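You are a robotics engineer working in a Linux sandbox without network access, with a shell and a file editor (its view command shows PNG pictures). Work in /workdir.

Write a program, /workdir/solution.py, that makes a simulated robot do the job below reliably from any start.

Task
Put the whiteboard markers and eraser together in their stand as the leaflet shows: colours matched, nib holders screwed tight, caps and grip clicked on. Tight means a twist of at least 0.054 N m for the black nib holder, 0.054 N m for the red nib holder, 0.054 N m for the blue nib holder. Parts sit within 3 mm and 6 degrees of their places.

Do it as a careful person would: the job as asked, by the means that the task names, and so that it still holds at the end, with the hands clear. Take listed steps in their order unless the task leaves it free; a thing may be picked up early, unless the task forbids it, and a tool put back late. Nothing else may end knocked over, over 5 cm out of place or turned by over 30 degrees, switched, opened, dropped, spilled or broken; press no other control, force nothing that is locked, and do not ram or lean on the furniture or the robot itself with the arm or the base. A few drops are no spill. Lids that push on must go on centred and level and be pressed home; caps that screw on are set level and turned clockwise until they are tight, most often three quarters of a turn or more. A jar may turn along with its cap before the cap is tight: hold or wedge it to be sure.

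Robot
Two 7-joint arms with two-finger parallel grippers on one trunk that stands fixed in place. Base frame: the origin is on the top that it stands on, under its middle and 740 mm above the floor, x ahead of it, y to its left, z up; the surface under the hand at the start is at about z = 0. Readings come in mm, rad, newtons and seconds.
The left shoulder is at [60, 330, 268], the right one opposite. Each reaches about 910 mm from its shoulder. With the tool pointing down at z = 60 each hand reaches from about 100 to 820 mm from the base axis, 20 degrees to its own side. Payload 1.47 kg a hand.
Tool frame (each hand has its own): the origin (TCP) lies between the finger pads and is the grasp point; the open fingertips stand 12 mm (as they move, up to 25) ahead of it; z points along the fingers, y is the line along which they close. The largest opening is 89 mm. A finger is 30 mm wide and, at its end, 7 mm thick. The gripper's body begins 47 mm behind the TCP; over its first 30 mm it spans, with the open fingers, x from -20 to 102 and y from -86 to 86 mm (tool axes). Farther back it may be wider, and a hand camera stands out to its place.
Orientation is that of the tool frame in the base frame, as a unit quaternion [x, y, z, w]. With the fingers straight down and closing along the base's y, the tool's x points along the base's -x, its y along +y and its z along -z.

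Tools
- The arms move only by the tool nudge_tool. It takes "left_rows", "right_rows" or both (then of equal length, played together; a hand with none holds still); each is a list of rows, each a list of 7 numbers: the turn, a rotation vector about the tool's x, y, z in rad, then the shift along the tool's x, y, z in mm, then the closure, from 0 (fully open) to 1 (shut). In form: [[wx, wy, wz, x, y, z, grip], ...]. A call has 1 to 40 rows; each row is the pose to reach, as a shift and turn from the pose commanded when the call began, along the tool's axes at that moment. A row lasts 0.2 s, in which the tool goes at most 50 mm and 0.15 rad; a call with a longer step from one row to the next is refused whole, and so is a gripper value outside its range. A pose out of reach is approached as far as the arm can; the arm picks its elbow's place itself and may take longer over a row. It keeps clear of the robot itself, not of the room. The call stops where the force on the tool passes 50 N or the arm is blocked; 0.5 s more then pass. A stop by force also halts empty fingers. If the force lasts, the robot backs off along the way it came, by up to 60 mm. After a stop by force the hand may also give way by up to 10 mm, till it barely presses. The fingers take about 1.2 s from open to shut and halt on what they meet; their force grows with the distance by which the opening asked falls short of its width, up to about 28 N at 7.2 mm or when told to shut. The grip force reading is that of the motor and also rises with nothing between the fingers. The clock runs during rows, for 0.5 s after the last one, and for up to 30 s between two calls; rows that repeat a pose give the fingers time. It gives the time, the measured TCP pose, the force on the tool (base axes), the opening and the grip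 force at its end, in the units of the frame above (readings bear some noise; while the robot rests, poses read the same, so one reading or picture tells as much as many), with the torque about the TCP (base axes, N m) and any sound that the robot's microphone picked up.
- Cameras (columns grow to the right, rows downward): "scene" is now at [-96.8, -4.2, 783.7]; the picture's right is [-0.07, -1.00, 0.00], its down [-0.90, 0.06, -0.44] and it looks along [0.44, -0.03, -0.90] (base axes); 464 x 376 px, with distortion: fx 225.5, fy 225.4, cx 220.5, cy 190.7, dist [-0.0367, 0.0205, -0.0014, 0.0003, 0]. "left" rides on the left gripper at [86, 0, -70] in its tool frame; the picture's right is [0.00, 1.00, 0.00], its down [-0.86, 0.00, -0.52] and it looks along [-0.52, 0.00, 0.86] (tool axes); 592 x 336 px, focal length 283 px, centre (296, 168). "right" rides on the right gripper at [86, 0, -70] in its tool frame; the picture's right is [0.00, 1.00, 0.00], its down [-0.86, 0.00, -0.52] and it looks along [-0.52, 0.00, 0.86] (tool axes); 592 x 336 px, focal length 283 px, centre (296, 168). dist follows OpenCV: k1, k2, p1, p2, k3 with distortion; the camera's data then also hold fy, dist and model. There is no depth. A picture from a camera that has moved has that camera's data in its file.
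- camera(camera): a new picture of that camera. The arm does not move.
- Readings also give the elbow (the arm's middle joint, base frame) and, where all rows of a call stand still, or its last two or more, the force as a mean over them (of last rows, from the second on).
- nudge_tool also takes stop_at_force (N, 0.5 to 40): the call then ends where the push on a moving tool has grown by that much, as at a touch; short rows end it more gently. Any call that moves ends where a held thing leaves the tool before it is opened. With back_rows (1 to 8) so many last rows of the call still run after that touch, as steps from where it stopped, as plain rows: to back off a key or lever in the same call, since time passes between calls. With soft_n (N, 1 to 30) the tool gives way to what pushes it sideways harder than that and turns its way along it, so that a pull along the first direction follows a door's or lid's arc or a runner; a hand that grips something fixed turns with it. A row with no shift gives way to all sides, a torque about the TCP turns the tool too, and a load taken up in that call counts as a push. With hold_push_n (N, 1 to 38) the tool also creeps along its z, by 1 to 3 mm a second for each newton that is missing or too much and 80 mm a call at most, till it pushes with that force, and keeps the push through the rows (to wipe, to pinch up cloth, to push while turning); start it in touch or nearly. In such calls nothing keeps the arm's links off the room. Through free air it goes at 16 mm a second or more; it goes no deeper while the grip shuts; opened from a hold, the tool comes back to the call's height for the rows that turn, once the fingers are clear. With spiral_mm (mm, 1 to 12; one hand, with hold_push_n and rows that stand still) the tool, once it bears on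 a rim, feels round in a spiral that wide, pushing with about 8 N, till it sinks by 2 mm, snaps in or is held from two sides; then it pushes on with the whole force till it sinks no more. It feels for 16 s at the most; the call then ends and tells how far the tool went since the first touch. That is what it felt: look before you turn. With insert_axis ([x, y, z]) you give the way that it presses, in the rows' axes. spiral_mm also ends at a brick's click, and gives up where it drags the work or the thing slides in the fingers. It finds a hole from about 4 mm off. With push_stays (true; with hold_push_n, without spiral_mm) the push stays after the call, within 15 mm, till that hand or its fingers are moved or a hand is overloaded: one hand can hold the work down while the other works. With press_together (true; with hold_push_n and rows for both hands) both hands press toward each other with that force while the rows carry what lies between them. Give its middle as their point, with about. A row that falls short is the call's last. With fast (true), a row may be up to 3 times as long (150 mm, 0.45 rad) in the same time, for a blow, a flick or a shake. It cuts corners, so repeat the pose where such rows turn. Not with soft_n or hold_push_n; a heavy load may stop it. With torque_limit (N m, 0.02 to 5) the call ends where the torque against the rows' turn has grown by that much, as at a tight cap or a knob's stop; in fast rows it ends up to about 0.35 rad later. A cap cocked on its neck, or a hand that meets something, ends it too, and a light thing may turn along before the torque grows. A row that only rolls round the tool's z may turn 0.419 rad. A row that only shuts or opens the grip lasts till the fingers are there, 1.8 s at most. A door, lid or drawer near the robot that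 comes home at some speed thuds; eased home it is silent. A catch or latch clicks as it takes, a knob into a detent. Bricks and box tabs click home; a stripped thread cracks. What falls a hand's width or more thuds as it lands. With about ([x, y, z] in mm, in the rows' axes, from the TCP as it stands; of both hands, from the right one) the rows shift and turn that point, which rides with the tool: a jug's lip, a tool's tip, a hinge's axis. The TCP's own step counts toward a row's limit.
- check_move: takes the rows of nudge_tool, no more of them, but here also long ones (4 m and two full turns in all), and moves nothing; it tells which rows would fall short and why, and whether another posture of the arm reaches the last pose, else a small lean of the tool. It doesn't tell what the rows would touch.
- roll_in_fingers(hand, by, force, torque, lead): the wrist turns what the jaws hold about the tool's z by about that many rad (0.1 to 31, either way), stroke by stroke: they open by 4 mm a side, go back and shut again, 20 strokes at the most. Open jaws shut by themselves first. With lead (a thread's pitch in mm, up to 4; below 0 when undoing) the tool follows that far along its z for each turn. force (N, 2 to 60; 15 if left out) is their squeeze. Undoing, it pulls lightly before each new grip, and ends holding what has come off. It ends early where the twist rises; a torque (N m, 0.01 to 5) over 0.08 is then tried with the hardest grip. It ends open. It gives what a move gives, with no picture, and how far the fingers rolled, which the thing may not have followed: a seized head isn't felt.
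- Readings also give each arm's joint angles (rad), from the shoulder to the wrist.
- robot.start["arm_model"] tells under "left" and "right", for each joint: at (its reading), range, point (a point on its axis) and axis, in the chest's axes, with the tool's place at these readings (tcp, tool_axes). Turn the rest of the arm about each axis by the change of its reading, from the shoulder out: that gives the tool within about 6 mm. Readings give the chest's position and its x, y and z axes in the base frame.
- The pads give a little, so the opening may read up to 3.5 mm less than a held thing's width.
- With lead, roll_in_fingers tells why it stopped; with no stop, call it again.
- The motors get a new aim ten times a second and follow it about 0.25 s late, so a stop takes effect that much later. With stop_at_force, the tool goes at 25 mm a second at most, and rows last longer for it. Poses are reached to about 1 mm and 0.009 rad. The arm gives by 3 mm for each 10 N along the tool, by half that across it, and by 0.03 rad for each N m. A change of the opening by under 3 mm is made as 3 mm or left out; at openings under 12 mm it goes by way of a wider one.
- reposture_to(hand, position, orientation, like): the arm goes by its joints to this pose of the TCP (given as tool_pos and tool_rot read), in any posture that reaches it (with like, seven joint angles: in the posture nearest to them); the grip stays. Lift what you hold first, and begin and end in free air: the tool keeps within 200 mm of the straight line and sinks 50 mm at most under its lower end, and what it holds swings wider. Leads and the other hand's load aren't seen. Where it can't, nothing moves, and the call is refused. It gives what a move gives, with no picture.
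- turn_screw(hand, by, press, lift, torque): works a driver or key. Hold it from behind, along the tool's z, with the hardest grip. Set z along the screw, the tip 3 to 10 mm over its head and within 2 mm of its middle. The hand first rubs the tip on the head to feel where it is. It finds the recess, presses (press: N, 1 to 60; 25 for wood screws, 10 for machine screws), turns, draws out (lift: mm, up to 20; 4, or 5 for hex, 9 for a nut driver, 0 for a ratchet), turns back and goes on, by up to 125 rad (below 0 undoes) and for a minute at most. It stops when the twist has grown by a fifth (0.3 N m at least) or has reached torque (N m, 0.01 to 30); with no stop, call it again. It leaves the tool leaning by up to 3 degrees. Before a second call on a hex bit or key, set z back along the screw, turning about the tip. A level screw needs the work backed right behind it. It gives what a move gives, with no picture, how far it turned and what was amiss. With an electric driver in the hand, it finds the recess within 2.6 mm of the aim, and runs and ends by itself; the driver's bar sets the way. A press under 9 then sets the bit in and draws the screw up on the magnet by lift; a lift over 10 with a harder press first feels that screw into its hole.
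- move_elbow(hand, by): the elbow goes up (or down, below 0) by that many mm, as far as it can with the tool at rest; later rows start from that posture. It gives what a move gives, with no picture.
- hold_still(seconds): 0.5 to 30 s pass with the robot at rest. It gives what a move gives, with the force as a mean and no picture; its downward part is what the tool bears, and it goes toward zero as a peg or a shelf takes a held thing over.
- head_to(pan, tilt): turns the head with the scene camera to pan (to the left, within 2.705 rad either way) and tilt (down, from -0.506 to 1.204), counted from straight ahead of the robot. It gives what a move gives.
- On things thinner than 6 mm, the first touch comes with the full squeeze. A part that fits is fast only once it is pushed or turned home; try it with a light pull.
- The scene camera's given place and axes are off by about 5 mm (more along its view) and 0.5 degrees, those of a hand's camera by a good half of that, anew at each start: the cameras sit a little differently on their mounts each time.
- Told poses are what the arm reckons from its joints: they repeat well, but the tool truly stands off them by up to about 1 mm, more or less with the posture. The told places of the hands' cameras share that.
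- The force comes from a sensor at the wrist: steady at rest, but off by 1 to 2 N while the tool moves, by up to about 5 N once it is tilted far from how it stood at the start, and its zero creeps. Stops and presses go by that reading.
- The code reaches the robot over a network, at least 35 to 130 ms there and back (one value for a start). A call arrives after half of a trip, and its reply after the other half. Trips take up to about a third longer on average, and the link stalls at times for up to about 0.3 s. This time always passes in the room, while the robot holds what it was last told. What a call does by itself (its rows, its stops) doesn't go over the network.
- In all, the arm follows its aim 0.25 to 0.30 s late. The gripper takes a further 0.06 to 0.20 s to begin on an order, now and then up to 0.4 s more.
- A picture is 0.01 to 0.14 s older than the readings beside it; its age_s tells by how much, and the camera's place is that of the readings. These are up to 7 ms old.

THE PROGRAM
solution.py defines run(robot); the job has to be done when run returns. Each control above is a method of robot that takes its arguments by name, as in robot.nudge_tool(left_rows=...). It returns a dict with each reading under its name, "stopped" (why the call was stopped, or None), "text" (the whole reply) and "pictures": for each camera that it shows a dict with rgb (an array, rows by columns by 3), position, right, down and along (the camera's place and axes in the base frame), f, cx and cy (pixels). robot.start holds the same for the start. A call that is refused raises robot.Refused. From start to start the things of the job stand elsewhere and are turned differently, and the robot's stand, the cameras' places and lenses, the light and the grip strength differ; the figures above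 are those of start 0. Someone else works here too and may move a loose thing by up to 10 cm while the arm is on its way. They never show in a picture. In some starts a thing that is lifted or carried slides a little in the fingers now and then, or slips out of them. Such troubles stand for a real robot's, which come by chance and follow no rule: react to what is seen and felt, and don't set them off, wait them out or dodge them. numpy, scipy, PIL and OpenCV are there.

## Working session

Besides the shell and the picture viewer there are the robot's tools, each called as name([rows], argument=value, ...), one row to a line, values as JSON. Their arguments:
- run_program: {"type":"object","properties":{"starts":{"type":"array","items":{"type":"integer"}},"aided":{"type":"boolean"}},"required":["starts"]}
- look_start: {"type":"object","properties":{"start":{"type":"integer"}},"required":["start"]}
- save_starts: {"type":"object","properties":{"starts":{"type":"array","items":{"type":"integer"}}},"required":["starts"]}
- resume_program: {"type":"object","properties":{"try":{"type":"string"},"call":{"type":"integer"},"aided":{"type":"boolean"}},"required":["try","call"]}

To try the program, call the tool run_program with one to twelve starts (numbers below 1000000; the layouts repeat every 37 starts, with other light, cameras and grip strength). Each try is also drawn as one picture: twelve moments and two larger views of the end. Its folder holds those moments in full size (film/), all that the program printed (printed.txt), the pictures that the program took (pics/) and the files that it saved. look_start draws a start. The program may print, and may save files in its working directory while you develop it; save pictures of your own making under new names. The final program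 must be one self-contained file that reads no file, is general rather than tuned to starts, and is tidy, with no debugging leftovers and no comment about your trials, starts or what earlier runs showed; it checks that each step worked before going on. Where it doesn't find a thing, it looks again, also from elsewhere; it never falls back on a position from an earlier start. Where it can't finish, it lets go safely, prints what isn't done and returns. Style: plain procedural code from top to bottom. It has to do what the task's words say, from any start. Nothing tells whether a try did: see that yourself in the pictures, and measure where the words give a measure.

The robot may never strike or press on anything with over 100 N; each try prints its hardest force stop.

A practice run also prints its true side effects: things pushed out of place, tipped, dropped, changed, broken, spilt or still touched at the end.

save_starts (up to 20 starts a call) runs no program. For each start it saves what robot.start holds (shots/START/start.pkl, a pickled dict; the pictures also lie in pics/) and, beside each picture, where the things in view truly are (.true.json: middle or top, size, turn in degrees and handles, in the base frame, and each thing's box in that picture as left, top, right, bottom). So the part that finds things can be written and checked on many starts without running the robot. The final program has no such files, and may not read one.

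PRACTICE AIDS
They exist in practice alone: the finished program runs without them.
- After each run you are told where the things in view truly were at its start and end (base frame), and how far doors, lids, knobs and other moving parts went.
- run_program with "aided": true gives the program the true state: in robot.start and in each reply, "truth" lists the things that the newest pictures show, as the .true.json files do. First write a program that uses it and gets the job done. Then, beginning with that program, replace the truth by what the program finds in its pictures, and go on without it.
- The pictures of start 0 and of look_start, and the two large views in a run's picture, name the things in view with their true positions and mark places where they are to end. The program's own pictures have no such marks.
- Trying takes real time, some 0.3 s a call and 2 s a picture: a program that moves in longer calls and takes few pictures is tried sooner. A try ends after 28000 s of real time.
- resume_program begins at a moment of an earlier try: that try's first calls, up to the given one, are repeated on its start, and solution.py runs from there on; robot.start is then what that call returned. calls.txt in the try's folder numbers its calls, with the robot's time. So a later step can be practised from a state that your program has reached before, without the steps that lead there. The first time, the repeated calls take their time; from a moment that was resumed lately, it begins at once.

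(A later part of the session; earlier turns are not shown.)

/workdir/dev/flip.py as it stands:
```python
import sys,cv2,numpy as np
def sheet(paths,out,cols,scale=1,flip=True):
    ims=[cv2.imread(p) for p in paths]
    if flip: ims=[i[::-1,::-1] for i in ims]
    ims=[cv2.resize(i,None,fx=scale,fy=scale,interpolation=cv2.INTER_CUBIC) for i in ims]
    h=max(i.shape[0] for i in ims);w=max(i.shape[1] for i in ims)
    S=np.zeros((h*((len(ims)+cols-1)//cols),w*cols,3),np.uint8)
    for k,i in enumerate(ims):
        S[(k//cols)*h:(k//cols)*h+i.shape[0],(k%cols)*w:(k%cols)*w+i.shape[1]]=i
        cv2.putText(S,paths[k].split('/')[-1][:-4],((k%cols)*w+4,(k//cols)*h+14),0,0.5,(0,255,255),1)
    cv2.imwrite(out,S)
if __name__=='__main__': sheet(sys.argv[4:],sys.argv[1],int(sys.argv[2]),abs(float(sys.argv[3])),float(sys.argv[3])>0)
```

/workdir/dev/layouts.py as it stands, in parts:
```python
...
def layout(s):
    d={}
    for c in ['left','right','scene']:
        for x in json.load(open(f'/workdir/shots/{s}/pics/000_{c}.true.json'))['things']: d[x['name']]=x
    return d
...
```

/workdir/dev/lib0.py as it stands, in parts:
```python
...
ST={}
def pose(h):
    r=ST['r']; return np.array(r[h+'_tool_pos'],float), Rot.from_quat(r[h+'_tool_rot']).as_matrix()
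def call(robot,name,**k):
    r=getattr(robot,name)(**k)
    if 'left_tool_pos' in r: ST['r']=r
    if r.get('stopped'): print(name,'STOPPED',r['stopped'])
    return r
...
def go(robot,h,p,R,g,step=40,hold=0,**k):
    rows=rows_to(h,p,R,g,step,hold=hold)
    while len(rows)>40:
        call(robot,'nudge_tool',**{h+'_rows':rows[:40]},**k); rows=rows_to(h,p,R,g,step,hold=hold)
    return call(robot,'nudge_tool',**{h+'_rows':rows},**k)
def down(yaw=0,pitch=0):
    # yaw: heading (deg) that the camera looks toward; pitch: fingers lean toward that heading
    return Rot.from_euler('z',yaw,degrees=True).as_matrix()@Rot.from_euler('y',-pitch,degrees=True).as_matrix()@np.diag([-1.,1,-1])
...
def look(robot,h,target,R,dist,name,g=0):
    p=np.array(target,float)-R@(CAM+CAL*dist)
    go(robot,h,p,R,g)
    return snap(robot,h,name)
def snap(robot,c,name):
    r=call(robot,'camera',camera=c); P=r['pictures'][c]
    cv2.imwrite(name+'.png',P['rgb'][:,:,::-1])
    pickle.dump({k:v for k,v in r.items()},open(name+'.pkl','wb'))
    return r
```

View /workdir/view/a.png

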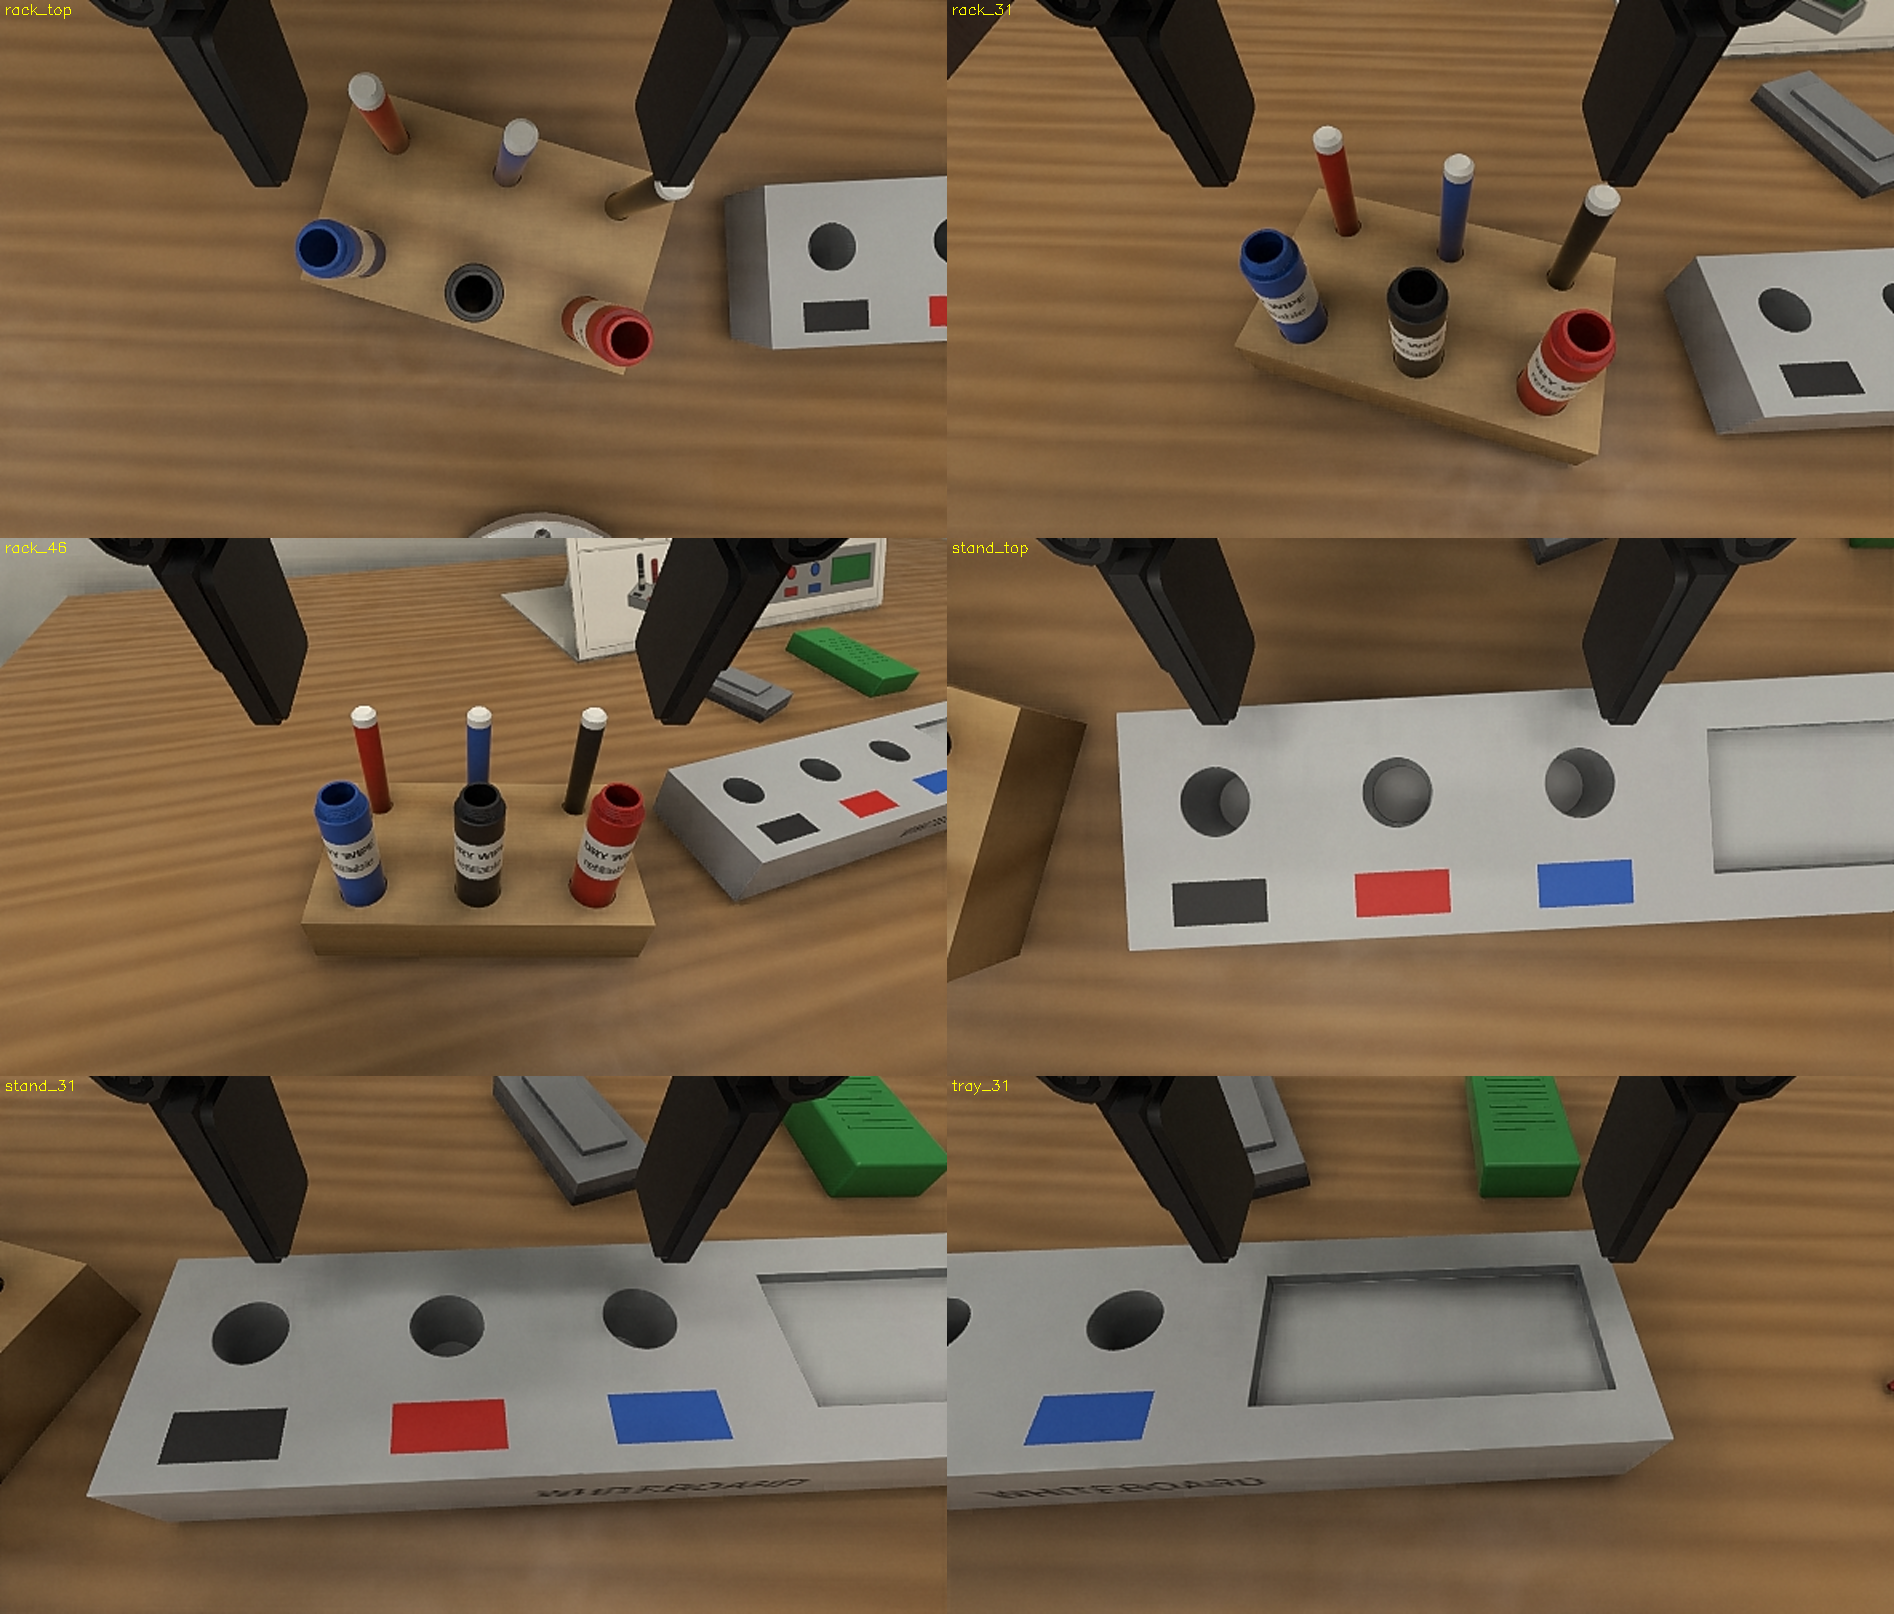

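View /workdir/view/b.png

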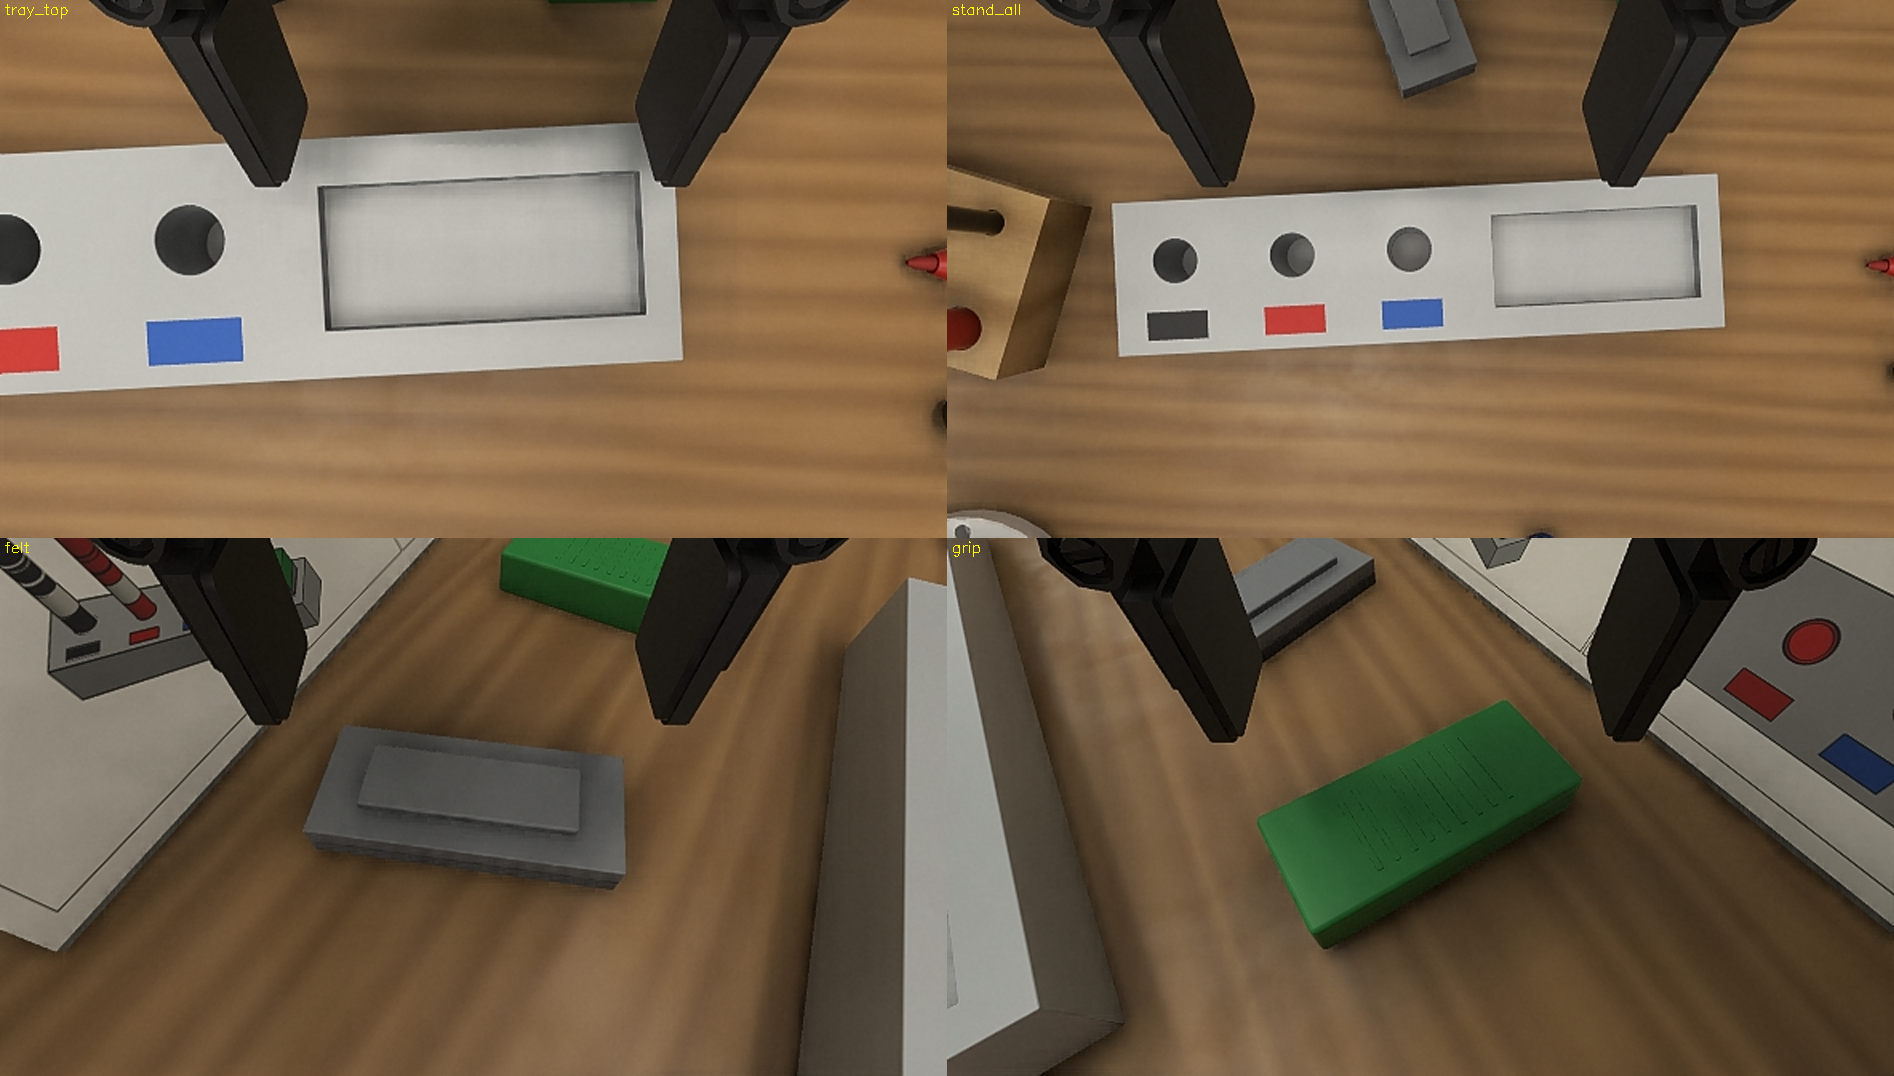

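View /workdir/view/c.png

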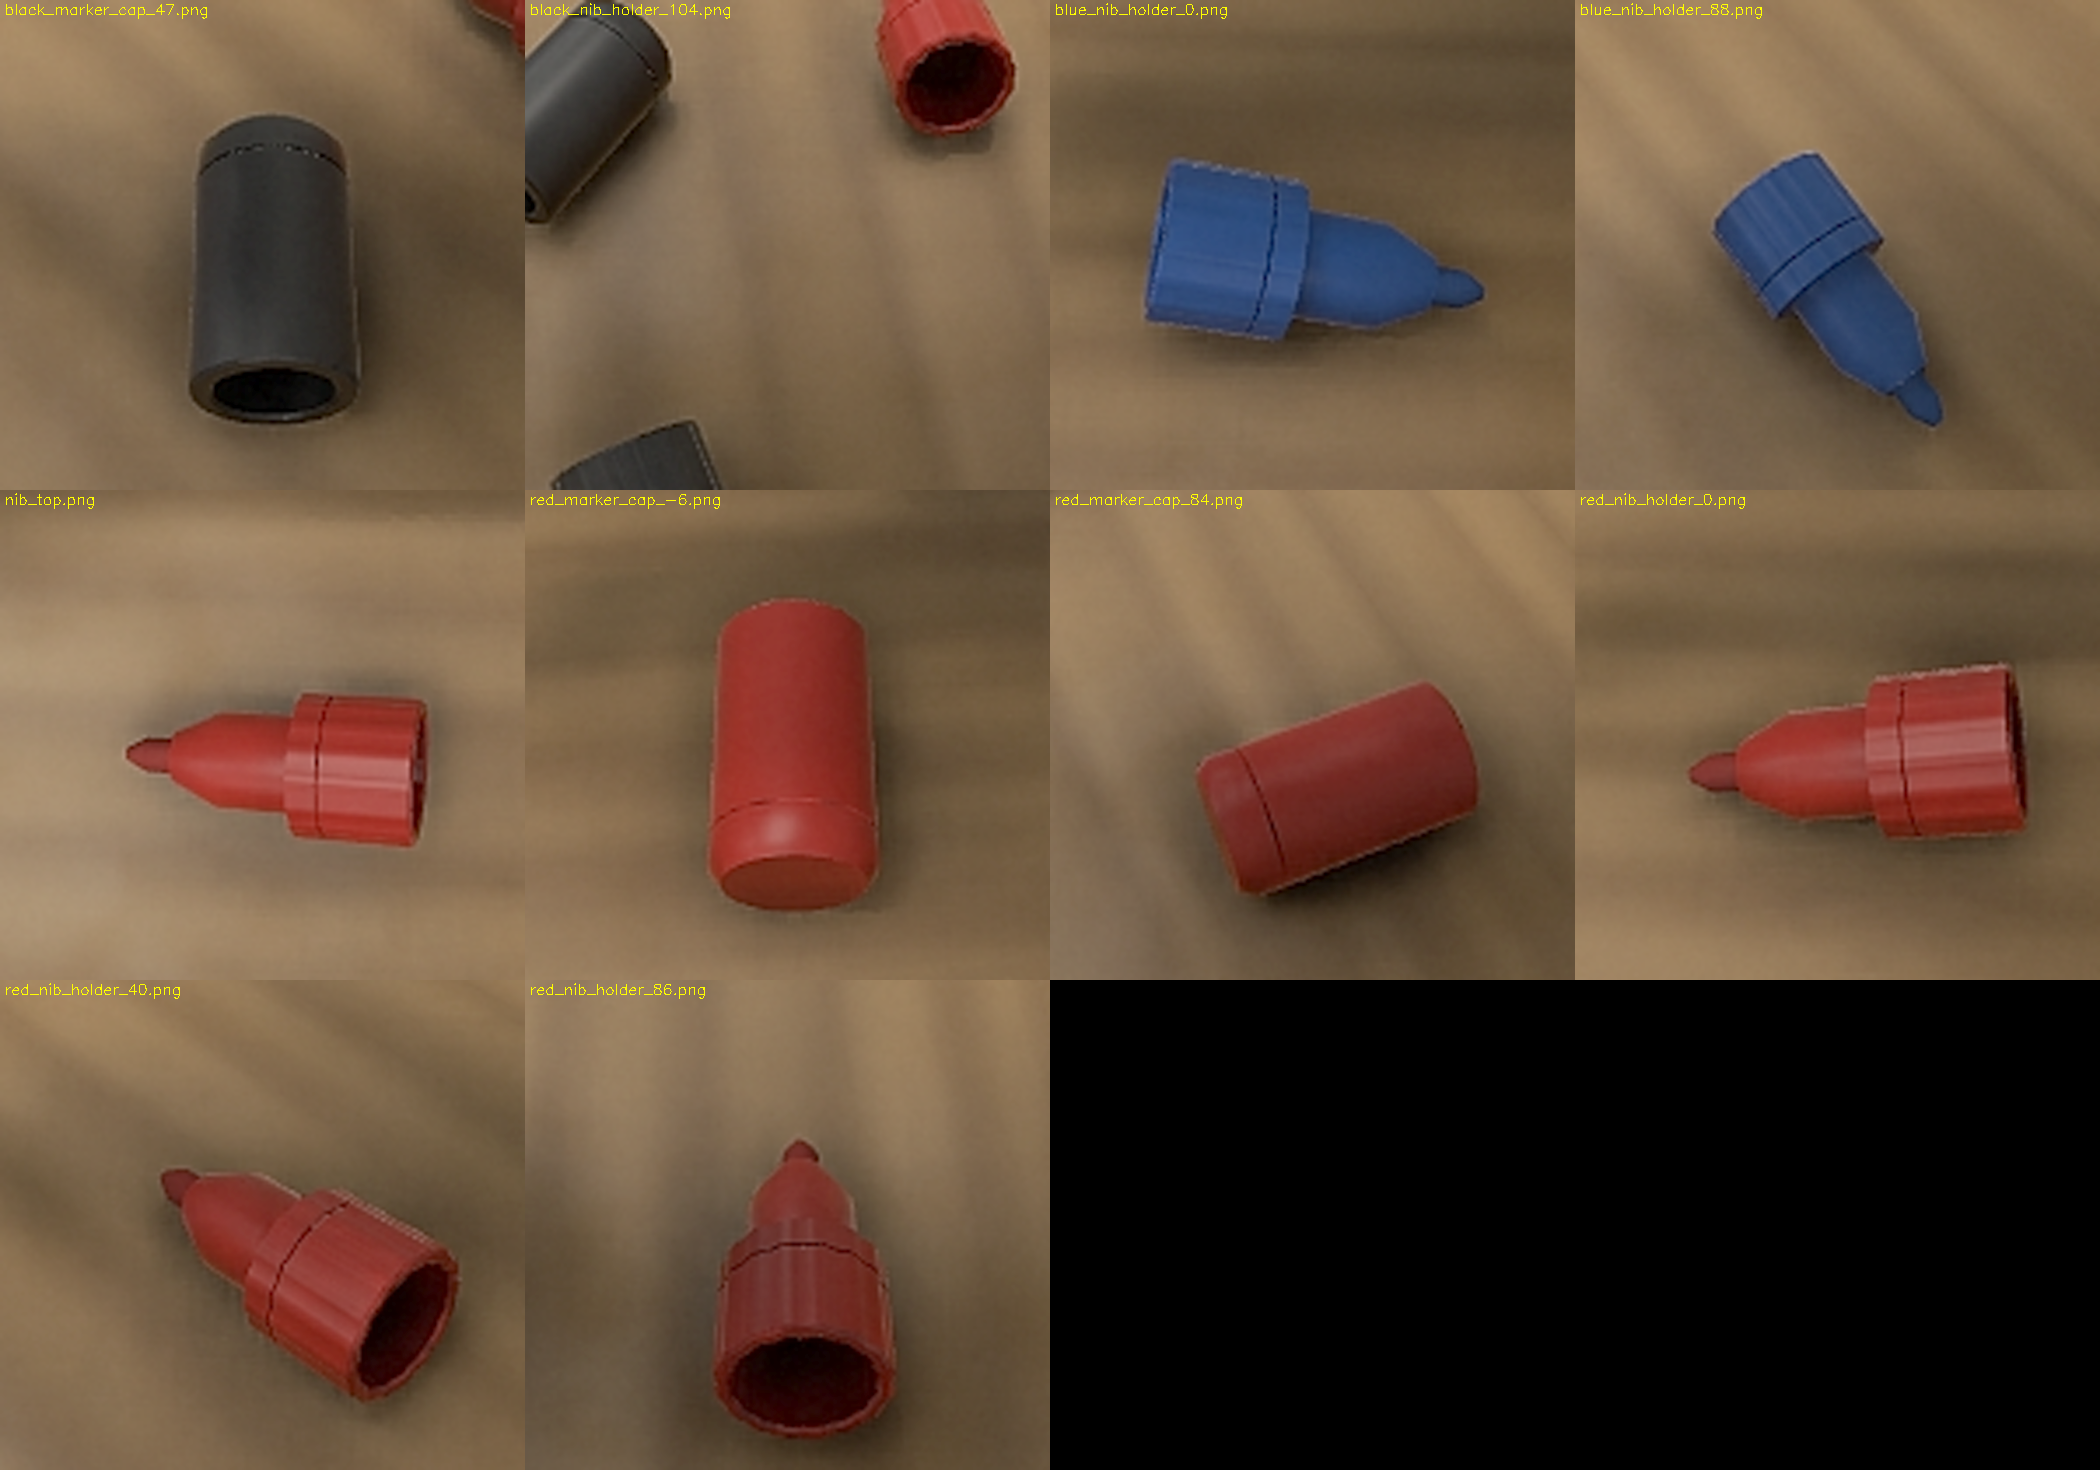

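View /workdir/runs/004_start2/film.png

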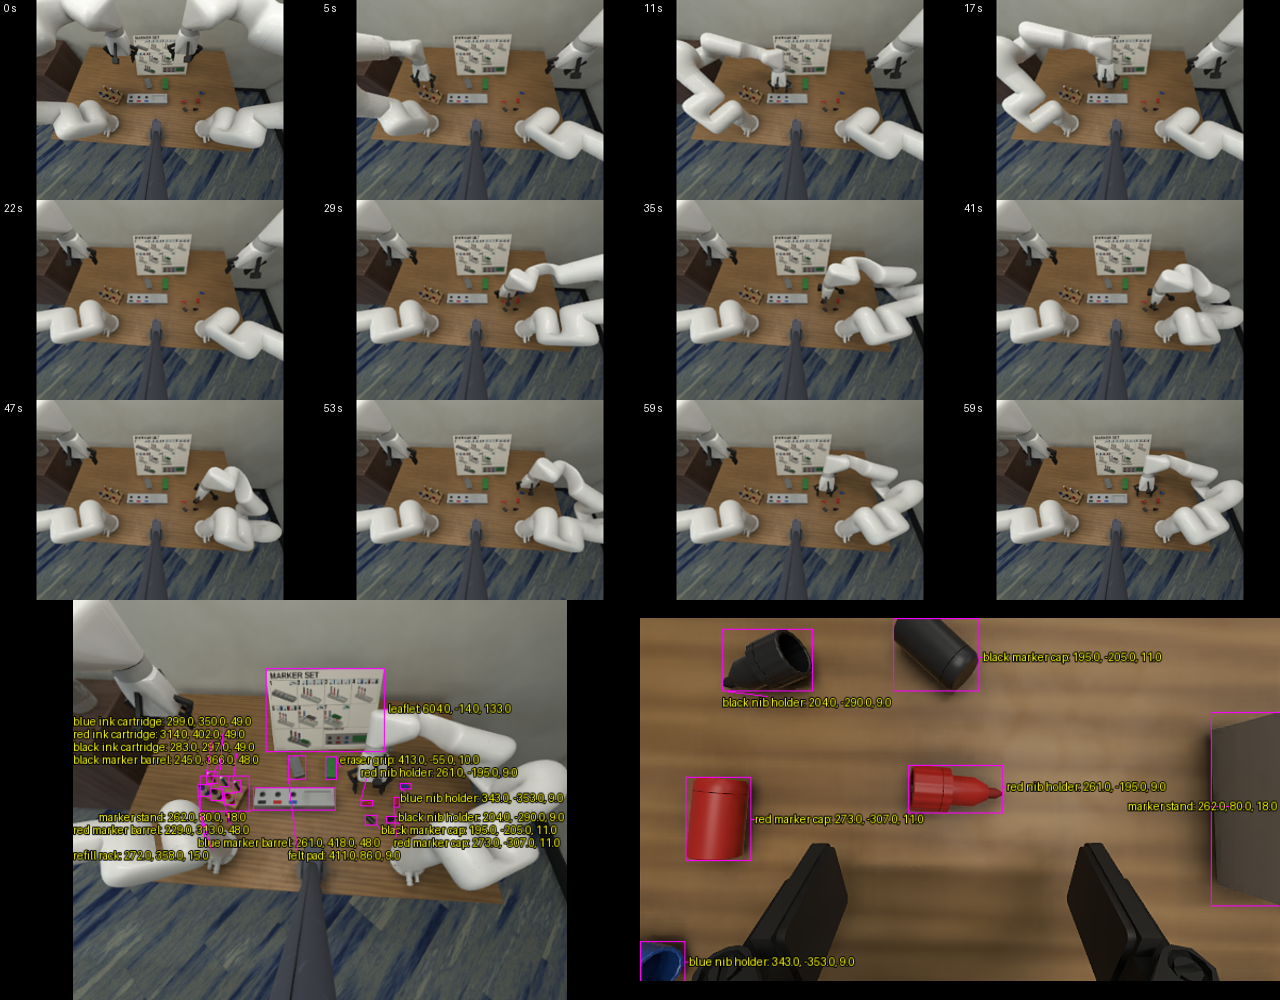

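```bash
cd /workdir
python3 - <<'E'
import pickle,glob,numpy as np
from scipy.spatial.transform import Rotation as Rot
np.set_printoptions(precision=2,suppress=True,linewidth=150)
def fk(m,q):
    R=np.eye(3);t=np.zeros(3);P=[];A=[]
    for a,p,ax,qq in zip(m['at'],m['point'],m['axis'],q):
        ax=np.array(ax)/np.linalg.norm(ax);p=np.array(p)
        P.append(R@p+t);A.append(R@ax)
        r=Rot.from_rotvec(ax*(qq-a)).as_matrix()
        t=R@(p-r@p)+t;R=R@r
    return R@m['tcp']+t,R@np.array(m['tool_axes']).T,np.array(P),np.array(A)
for s in (2,13):
  st=pickle.load(open(f'shots/{s}/start.pkl','rb'))
  for h in('left','right'):
    p,R,P,A=fk(st['arm_model'][h],np.zeros(7)); print(h,p,R.T.ravel());print(np.hstack([P,A]))
st=pickle.load(open('shots/2/start.pkl','rb'))
for f in sorted(glob.glob('runs/004_start2/*.pkl'))[::2]:
    r=pickle.load(open(f,'rb'));h=list(r['pictures'])[0]
    p,R,P,A=fk(st['arm_model'][h],r[h+'_joint angles'])
    Rm=Rot.from_quat(r[h+'_tool_rot']).as_matrix();pc=r['pictures'][h]
    print(h,p+r['chest position']-r[h+'_tool_pos'],r[h+'_joint angles'],Rm.T@(pc['position']-r[h+'_tool_pos']),Rm.T@pc['along']*100)
print(r['text'])
E
```

```text
left [-40.81 330.19 882.28] [-1.  0.  0. -0. -1.  0.  0.  0.  1.]
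[[ 60.   330.     0.     0.     0.    -1.  ]
 [ 60.   330.     0.     0.     1.     0.  ]
 [ 60.07 330.02 293.02  -0.    -0.    -1.  ]
 [112.58 330.02 292.97   0.     1.    -0.  ]
 [ 35.14 330.06 635.47  -0.    -0.    -1.  ]
 [ 35.14 330.06 635.47   0.     1.    -0.  ]
 [-40.83 330.12 732.48  -0.    -0.    -1.  ]]
right [ -40.99 -330.06  882.45] [-1. -0.  0.  0. -1.  0.  0.  0.  1.]
[[  60.   -330.      0.      0.      0.      1.  ]
 [  60.   -330.      0.     -0.      1.      0.  ]
 [  60.07 -330.    293.03    0.      0.      1.  ]
 [ 112.52 -330.04  293.08    0.      1.     -0.  ]
 [  35.07 -329.96  635.65    0.      0.      1.  ]
 [  35.07 -329.96  635.65   -0.      1.     -0.  ]
 [ -40.92 -330.06  732.65    0.      0.      1.  ]]
left [-41.08 330.08 882.44] [-1.  0.  0. -0. -1.  0.  0.  0.  1.]
[[ 60.   330.     0.     0.     0.    -1.  ]
 [ 60.   330.     0.     0.     1.     0.  ]
 [ 60.03 330.02 293.01  -0.     0.    -1.  ]
 [112.48 329.97 293.02   0.     1.     0.  ]
 [ 34.91 329.98 635.58   0.     0.    -1.  ]
 [ 34.91 329.98 635.58   0.     1.     0.  ]
 [-41.02 330.01 732.64  -0.    -0.    -1.  ]]
right [ -41.22 -330.03  882.36] [-1.  0. -0. -0. -1. -0. -0. -0.  1.]
[[  60.   -330.      0.      0.      0.      1.  ]
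 [  60.   -330.      0.      0.      1.      0.  ]
 [  59.98 -329.96  293.01   -0.     -0.      1.  ]
 [ 112.46 -330.    293.08    0.      1.      0.  ]
 [  34.97 -329.95  635.59    0.      0.      1.  ]
 [  34.97 -329.95  635.59    0.      1.      0.  ]
 [ -41.13 -329.97  732.56   -0.     -0.      1.  ]]Traceback (most recent call last):
  File "<stdin>", line 19, in <module>
KeyError: 'right_joint angles'
```

```bash
cd /workdir; cat > dev/kin0.py <<'E'
SH={'left':np.array([60.,330,268]),'right':np.array([60.,-330,268])}
SG={'left':np.array([-1,1,-1,1,-1,1,-1.]),'right':np.ones(7)}
LO=np.array([-3.054,-2.024,-3.054,-0.052,-3.054,-1.658,-3.054]); HI=np.array([3.054,2.059,3.054,3.159,3.054,3.106,3.054])
OFF=np.array([[0,0,0],[0,0,0],[0,0,293.],[52.5,0,0],[-77.5,0,342.5],[0,0,0],[-76,0,97],[0,0,149.8]])
def rz(a):
    c,s=np.cos(a),np.sin(a);z=np.zeros_like(c);return np.stack([c,-s,z,s,c,z,z,z,z+1],-1).reshape(np.shape(a)+(3,3))
def ry(a):
    c,s=np.cos(a),np.sin(a);z=np.zeros_like(c);return np.stack([c,z,s,z,z+1,z,-s,z,c],-1).reshape(np.shape(a)+(3,3))
FL=np.diag([-1.,-1,1])
def fk(h,q):
    q=np.asarray(q,float)*SG[h];R=np.broadcast_to(np.eye(3),q.shape[:-1]+(3,3));p=np.broadcast_to(SH[h],q.shape[:-1]+(3,));Ps=[];Rs=[]
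    for i in range(7):
        p=p+R@OFF[i];R=R@(ry if i%2 else rz)(q[...,i]);Ps.append(p);Rs.append(R)
    Ps.append(p+R@OFF[7]);Rs.append(R@FL)
    return np.stack(Ps,-2),np.stack(Rs,-3)
def ik(h,p,R,q7=np.radians(np.arange(-174,175,2.))):
    R6=R@FL@rz(-q7); W=p-R[:,2]*149.8-R6@OFF[6]-SH[h]
    d=np.linalg.norm(W,axis=-1)
    a=np.hypot(293,52.5);b=np.hypot(77.5,342.5)
    c=(d*d-a*a-b*b)/(2*a*b); ok=abs(c)<1
    q4=np.arccos(np.clip(c,-1,1))+np.arctan2(52.5,293)+np.arctan2(77.5,342.5)
    w3=np.array([52.5,0,293])+ry(q4)@OFF[4]; w4=np.einsum('nji,nj->ni',ry(q4),w3)
    w6=np.einsum('nji,nj->ni',R6,W)
    r=np.hypot(w6[:,0],w6[:,2]); ok&=abs(w4[:,2])<r
    out=[]
    for s in(1,-1):
        q6=np.arctan2(-w6[:,0],w6[:,2])+s*np.arccos(np.clip(w4[:,2]/r,-1,1))
        q6=(q6+2.4)%(2*np.pi)-2.4
        w5=np.einsum('nij,nj->ni',ry(q6),w6)
        q5=np.arctan2(w4[:,1],w4[:,0])-np.arctan2(w5[:,1],w5[:,0]);q5=(q5+np.pi)%(2*np.pi)-np.pi
        R3=R6@ry(-q6)@rz(-q5)@ry(-q4)
        for t in(1,-1):
            q2=t*np.arccos(np.clip(R3[:,2,2],-1,1));q1=np.arctan2(t*R3[:,1,2],t*R3[:,0,2]);q3=np.arctan2(t*R3[:,2,1],-t*R3[:,2,0])
            out.append(np.stack([q1,q2,q3,q4,q5,q6,q7],-1)[ok])
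    Q=np.vstack(out)*SG[h]
    return Q[((Q>LO)&(Q<HI)).all(1)]
def repose(robot,h,q):
    P,Rs=fk(h,q);t0=ST['r']['time']
    try: r=call(robot,'reposture_to',hand=h,position=[float(v) for v in P[-1]],orientation=[float(v) for v in Rot.from_matrix(Rs[-1]).as_quat()],like=[float(v) for v in q])
    except robot.Refused as e:
        print('refused',e);return None
    return r
def joints(h): return np.array(ST['r'][h+'_joint angles'])
E
python3 - <<'E'
exec(open('/workdir/dev/lib0.py').read());exec(open('/workdir/dev/kin0.py').read())
import time
np.set_printoptions(precision=2,suppress=True,linewidth=150)
r=pickle.load(open('/workdir/runs/004_start2/felt.pkl','rb'));print(r['text'],r.keys())
for s in range(0,37,6):
  st=pickle.load(open(f'/workdir/shots/{s}/start.pkl','rb'))
  for h in('left','right'):
    q=st[h+'_joint angles'];P,Rs=fk(h,q);t=time.time();Q=ik(h,P[-1],Rs[-1]);t=time.time()-t
    P2,R2=fk(h,Q)
    pc=st['pictures'][h];Rm=Rot.from_quat(st[h+'_tool_rot']).as_matrix()
    print(P[-1]-st[h+'_tool_pos'],len(Q),abs(P2[:,-1]-P[-1]).max().round(4),abs(Q-q).max(1).min().round(3),round(t,4),np.array(q),Rm.T@(pc['position']-st[h+'_tool_pos']),Rm.T@pc['along']*100)
E
cat dev/lib0.py dev/kin0.py > solution.py; cat >> solution.py <<'E'
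import time
def near(h,p,R):
    Q=ik(h,np.array(p,float),R); return Q[np.argmin(np.linalg.norm(Q-joints(h),axis=1))]
def run(robot):
    np.set_printoptions(precision=3,suppress=True,linewidth=150)
    ST['r']=robot.start
    def rp(h,q):
        t=ST['r']['time'];q0=joints(h);w=time.time();r=repose(robot,h,q)
        if r: print('repose dq',abs(q-q0).max().round(2),'t',round(r['time']-t,1),'wall',round(time.time()-w,1),'qerr',joints(h)-q,'perr',pose(h)[0]-fk(h,q)[0][-1],file=F)
        return r
    F=open('log.txt','w')
    r=rp('left',near('left',[330,450,330],down(0)));print(r['text'],file=F)
    q=joints('left');Q=ik('left',*pose('left'));d=np.linalg.norm(Q-q,axis=1)
    rp('left',Q[np.argmin(abs(d-0.8))])
    rp('left',q)
    # gripper portraits
    p=np.array([330,-60,230.])
    rp('right',near('right',p,down(0)))
    w=time.time();look(robot,'left',p+[0,0,70],down(-90,59),330,'g_side');print('look wall',time.time()-w,file=F)
    go(robot,'right',p,down(0),0.76,hold=6);print(ST['r']['right_grip_width'],file=F);snap(robot,'left','g_side21');snap(robot,'right','own21')
    go(robot,'right',p,down(90),0.76);snap(robot,'left','g_front21')
    go(robot,'right',p,down(90),0,hold=6);snap(robot,'left','g_front89')
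    go(robot,'right',p,down(90),0.5,hold=6);print(ST['r']['right_grip_width'],file=F);snap(robot,'left','g_front45')
    go(robot,'right',p,down(90),1,hold=6);print(ST['r']['right_grip_width'],file=F);snap(robot,'left','g_front0');snap(robot,'right','own0')
    go(robot,'right',p,down(0),0.76,hold=6)
    look(robot,'left',p+[0,0,10],down(-90,59),200,'g_side_near')
    go(robot,'left',[330,450,330],down(0),0)
    # touches
    for g,tilts in((0.76,(0,15,30,45,60,-15,-28)),(0,(0,)),(0.3,(0,)),(0.5,(0,)),(1,(0,))):
        for t in tilts:
            R=down(-60,t)
            go(robot,'right',[400,-480,70],R,g,hold=5)
            go(robot,'right',[400,-480,36],R,g)
            r=go(robot,'right',[400,-480,2],R,g,step=2,stop_at_force=2)
            print(g,t,r['right_tool_pos'],r['right_wrist_force'],r['right_grip_width'],r['stopped'],file=F)
            go(robot,'right',[400,-480,70],R,g)
    print(r['text'],file=F)
    go(robot,'right',[400,-300,330],down(0),0)
    rp('right',near('right',[250,-200,300],down(140,45)));snap(robot,'right','mast1')
    go(robot,'right',[250,-200,400],down(140,70),0);snap(robot,'right','mast2')
    go(robot,'right',[250,-200,250],down(140,20),0);snap(robot,'right','mast3')
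    F.close()
E
```

```text
taken dict_keys(['stopped', 'text', 'taken', 'truth', 'pictures'])
[ 0.27 -0.86  0.29] 286 0.0 0.001 0.0014 [ 1.36 -0.89 -0.85  2.25 -0.63  1.57 -2.41] [ 86.3    0.51 -69.2 ] [-51.69   0.01  85.61]
[0.52 0.24 0.08] 180 0.0 0.094 0.0009 [ 0.76 -0.23 -0.09  1.98 -0.02  1.39 -2.46] [ 86.98   0.85 -69.72] [-51.65   0.09  85.63]
[-0.15  0.41 -0.15] 224 0.0 0.018 0.001 [-0.56 -0.34  0.07  2.14  0.02  1.34  2.65] [ 85.7  -0.1 -69. ] [-51.66   0.01  85.62]
[-0.34  0.39  0.66] 142 0.0 0.087 0.0008 [ 0.6   0.21  0.14  1.7  -0.03  1.23 -2.4 ] [ 85.9   0.5 -70. ] [-51.65  -0.01  85.63]
[-0.2  -0.12  0.19] 217 0.0 0.05 0.0009 [-1.53 -0.26 -0.02  2.17 -0.    1.22  1.59] [ 86.8   -0.06 -68.7 ] [-51.78  -0.07  85.55]
[ 0.03 -0.17 -0.34] 151 0.0 0.181 0.0011 [ 0.83  0.13  0.06  1.56 -0.01  1.45 -2.25] [ 87.3  -0.6 -69.9] [-51.77  -0.14  85.55]
[-0.03 -0.01 -0.05] 319 0.0 0.031 0.0009 [-0.9  -0.69  0.48  2.3   0.3   1.48  2.6 ] [ 86.9  -0.1 -68.8] [-51.63  -0.17  85.65]
[ 0.13 -0.14 -0.28] 135 0.0 0.118 0.0008 [ 0.55  0.17  0.17  1.54 -0.03  1.44 -2.42] [ 86.8  -1.  -69.7] [-51.56  -0.17  85.68]
[-0.39 -0.17 -0.58] 198 0.0 0.018 0.0009 [ 0.69 -0.24 -0.03  2.08 -0.01  1.31 -2.48] [ 85.3    0.27 -68.6 ] [-51.75   0.02  85.58]
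[-0.25 -0.33 -0.13] 312 0.0 0.013 0.0009 [ 1.25 -0.84 -0.73  2.28 -0.52  1.56 -2.42] [ 85.4    1.27 -69.7 ] [-51.67  -0.    85.62]
[ 0.64 -0.34 -0.12] 208 0.0 0.041 0.0009 [-1.52 -0.27 -0.03  2.08 -0.01  1.33  1.6 ] [ 86.2   -0.64 -69.  ] [-51.75  -0.14  85.57]
[-0.31 -0.11 -0.64] 133 0.0 0.023 0.0008 [ 0.75  0.35  0.07  1.5  -0.03  1.3  -2.31] [ 85.7  -0.6 -69.9] [-51.73  -0.21  85.57]
[0.32 0.35 0.63] 185 0.0 0.015 0.0012 [-1.17 -0.2   0.82  1.91  0.15  1.37  2.76] [ 85.96  -0.4  -69.07] [-51.47   0.02  85.74]
[ 0.44 -0.63  0.29] 183 0.0 0.106 0.0008 [ 0.66 -0.12  0.06  1.9   0.01  1.37 -2.42] [ 85.3    0.21 -69.4 ] [-51.59  -0.13  85.66]
```

run_program(starts=[2])

```text
start 2: the program ran to its end; ended at 105 s after 73 calls; force stops 1, the hardest at 50 N; side effects: none; picture: runs/005_start2/film.png
truly, at the start (base frame, mm): marker stand middle [262.0, 80.0, 18.0], turned -87.0 degrees; black marker barrel middle [245.0, 366.0, 48.0], turned -106.0 degrees; black ink cartridge middle [283.0, 297.0, 49.0], turned -106.0 degrees; red marker barrel middle [229.0, 313.0, 48.0], turned -106.0 degrees; red ink cartridge middle [314.0, 402.0, 49.0], turned -106.0 degrees; blue marker barrel middle [261.0, 418.0, 48.0], turned -106.0 degrees; blue ink cartridge middle [299.0, 350.0, 49.0], turned -106.0 degrees; felt pad middle [411.0, 86.0, 9.0], turned -159.0 degrees; black nib holder middle [204.0, -290.0, 9.0], turned -76.0 degrees; black marker cap middle [195.0, -205.0, 11.0], turned -133.0 degrees; red nib holder middle [261.0, -195.0, 9.0], turned 86.0 degrees; red marker cap middle [273.0, -307.0, 11.0], turned -6.0 degrees; blue nib holder middle [343.0, -353.0, 9.0], turned -92.0 degrees; eraser grip middle [413.0, -55.0,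 10.0], turned 1.0 degrees; leaflet middle [604.0, -14.0, 133.0], turned -86.0 degrees; refill rack middle [272.0, 358.0, 15.0], turned -106.0 degrees
truly, at the end (base frame, mm): marker stand middle [262.0, 80.0, 18.0], turned -87.0 degrees; black marker barrel middle [245.0, 366.0, 48.0], turned -106.0 degrees; black ink cartridge middle [283.0, 297.0, 49.0], turned -106.0 degrees; red marker barrel middle [229.0, 313.0, 48.0], turned -106.0 degrees; red ink cartridge middle [314.0, 402.0, 49.0], turned -106.0 degrees; blue marker barrel middle [261.0, 418.0, 48.0], turned -106.0 degrees; blue ink cartridge middle [299.0, 350.0, 49.0], turned -106.0 degrees; felt pad middle [411.0, 86.0, 9.0], turned -159.0 degrees; black nib holder middle [204.0, -290.0, 9.0], turned -76.0 degrees; black marker cap middle [195.0, -205.0, 11.0], turned -133.0 degrees; red nib holder middle [261.0, -195.0, 9.0], turned 86.0 degrees; red marker cap middle [273.0, -307.0, 11.0], turned -6.0 degrees; blue nib holder middle [333.0, -336.0, 9.0], turned -160.0 degrees; blue marker cap middle [91.0, 9.0, 11.0], turned 20.0 degrees; eraser grip middle [413.0, -55.0, 10.0], turned 1.0 degrees; refill rack middle [272.0, 358.0, 15.0], turned -106.0 degrees
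nudge_tool STOPPED stopped in row 8 (right hand): the force on the tool changed by as much as was asked; the commanded pose now lies on the row's line, as far along as the tool got
nudge_tool STOPPED stopped in row 6 (right hand): the force on the tool changed by as much as was asked; the commanded pose now lies on the row's line, as far along as the tool got
nudge_tool STOPPED stopped in row 5 (right hand): the force on the tool changed by as much as was asked; the commanded pose now lies on the row's line, as far along as the tool got
nudge_tool STOPPED stopped in row 5 (right hand): the force on the tool changed by as much as was asked; the commanded pose now lies on the row's line, as far along as the tool got
nudge_tool STOPPED stopped in row 1 (right hand): the force on the tool passed its limit at 50 N (the readings are from after the stop); the commanded pose is now the measured one
nudge_tool STOPPED stopped in row 1 (right hand): the force on the tool changed by as much as was asked; the commanded pose now lies on the row's line, as far along as the tool got
nudge_tool STOPPED stopped in row 6 (right hand): the force on the tool changed by as much as was asked; the commanded pose now lies on the row's line, as far along as the tool got
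nudge_tool STOPPED stopped in row 6 (right hand): the force on the tool changed by as much as was asked; the commanded pose now lies on the row's line, as far along as the tool got
nudge_tool STOPPED stopped in row 14 (right hand): the force on the tool changed by as much as was asked; the commanded pose now lies on the row's line, as far along as the tool got
nudge_tool STOPPED stopped in row 9 (right hand): the force on the tool changed by as much as was asked; the commanded pose now lies on the row's line, as far along as the tool got
nudge_tool STOPPED stopped in row 9 (right hand): the force on the tool changed by as much as was asked; the commanded pose now lies on the row's line, as far along as the tool got
nudge_tool STOPPED stopped in row 9 (right hand): the force on the tool changed by as much as was asked; the commanded pose now lies on the row's line, as far along as the tool got
```

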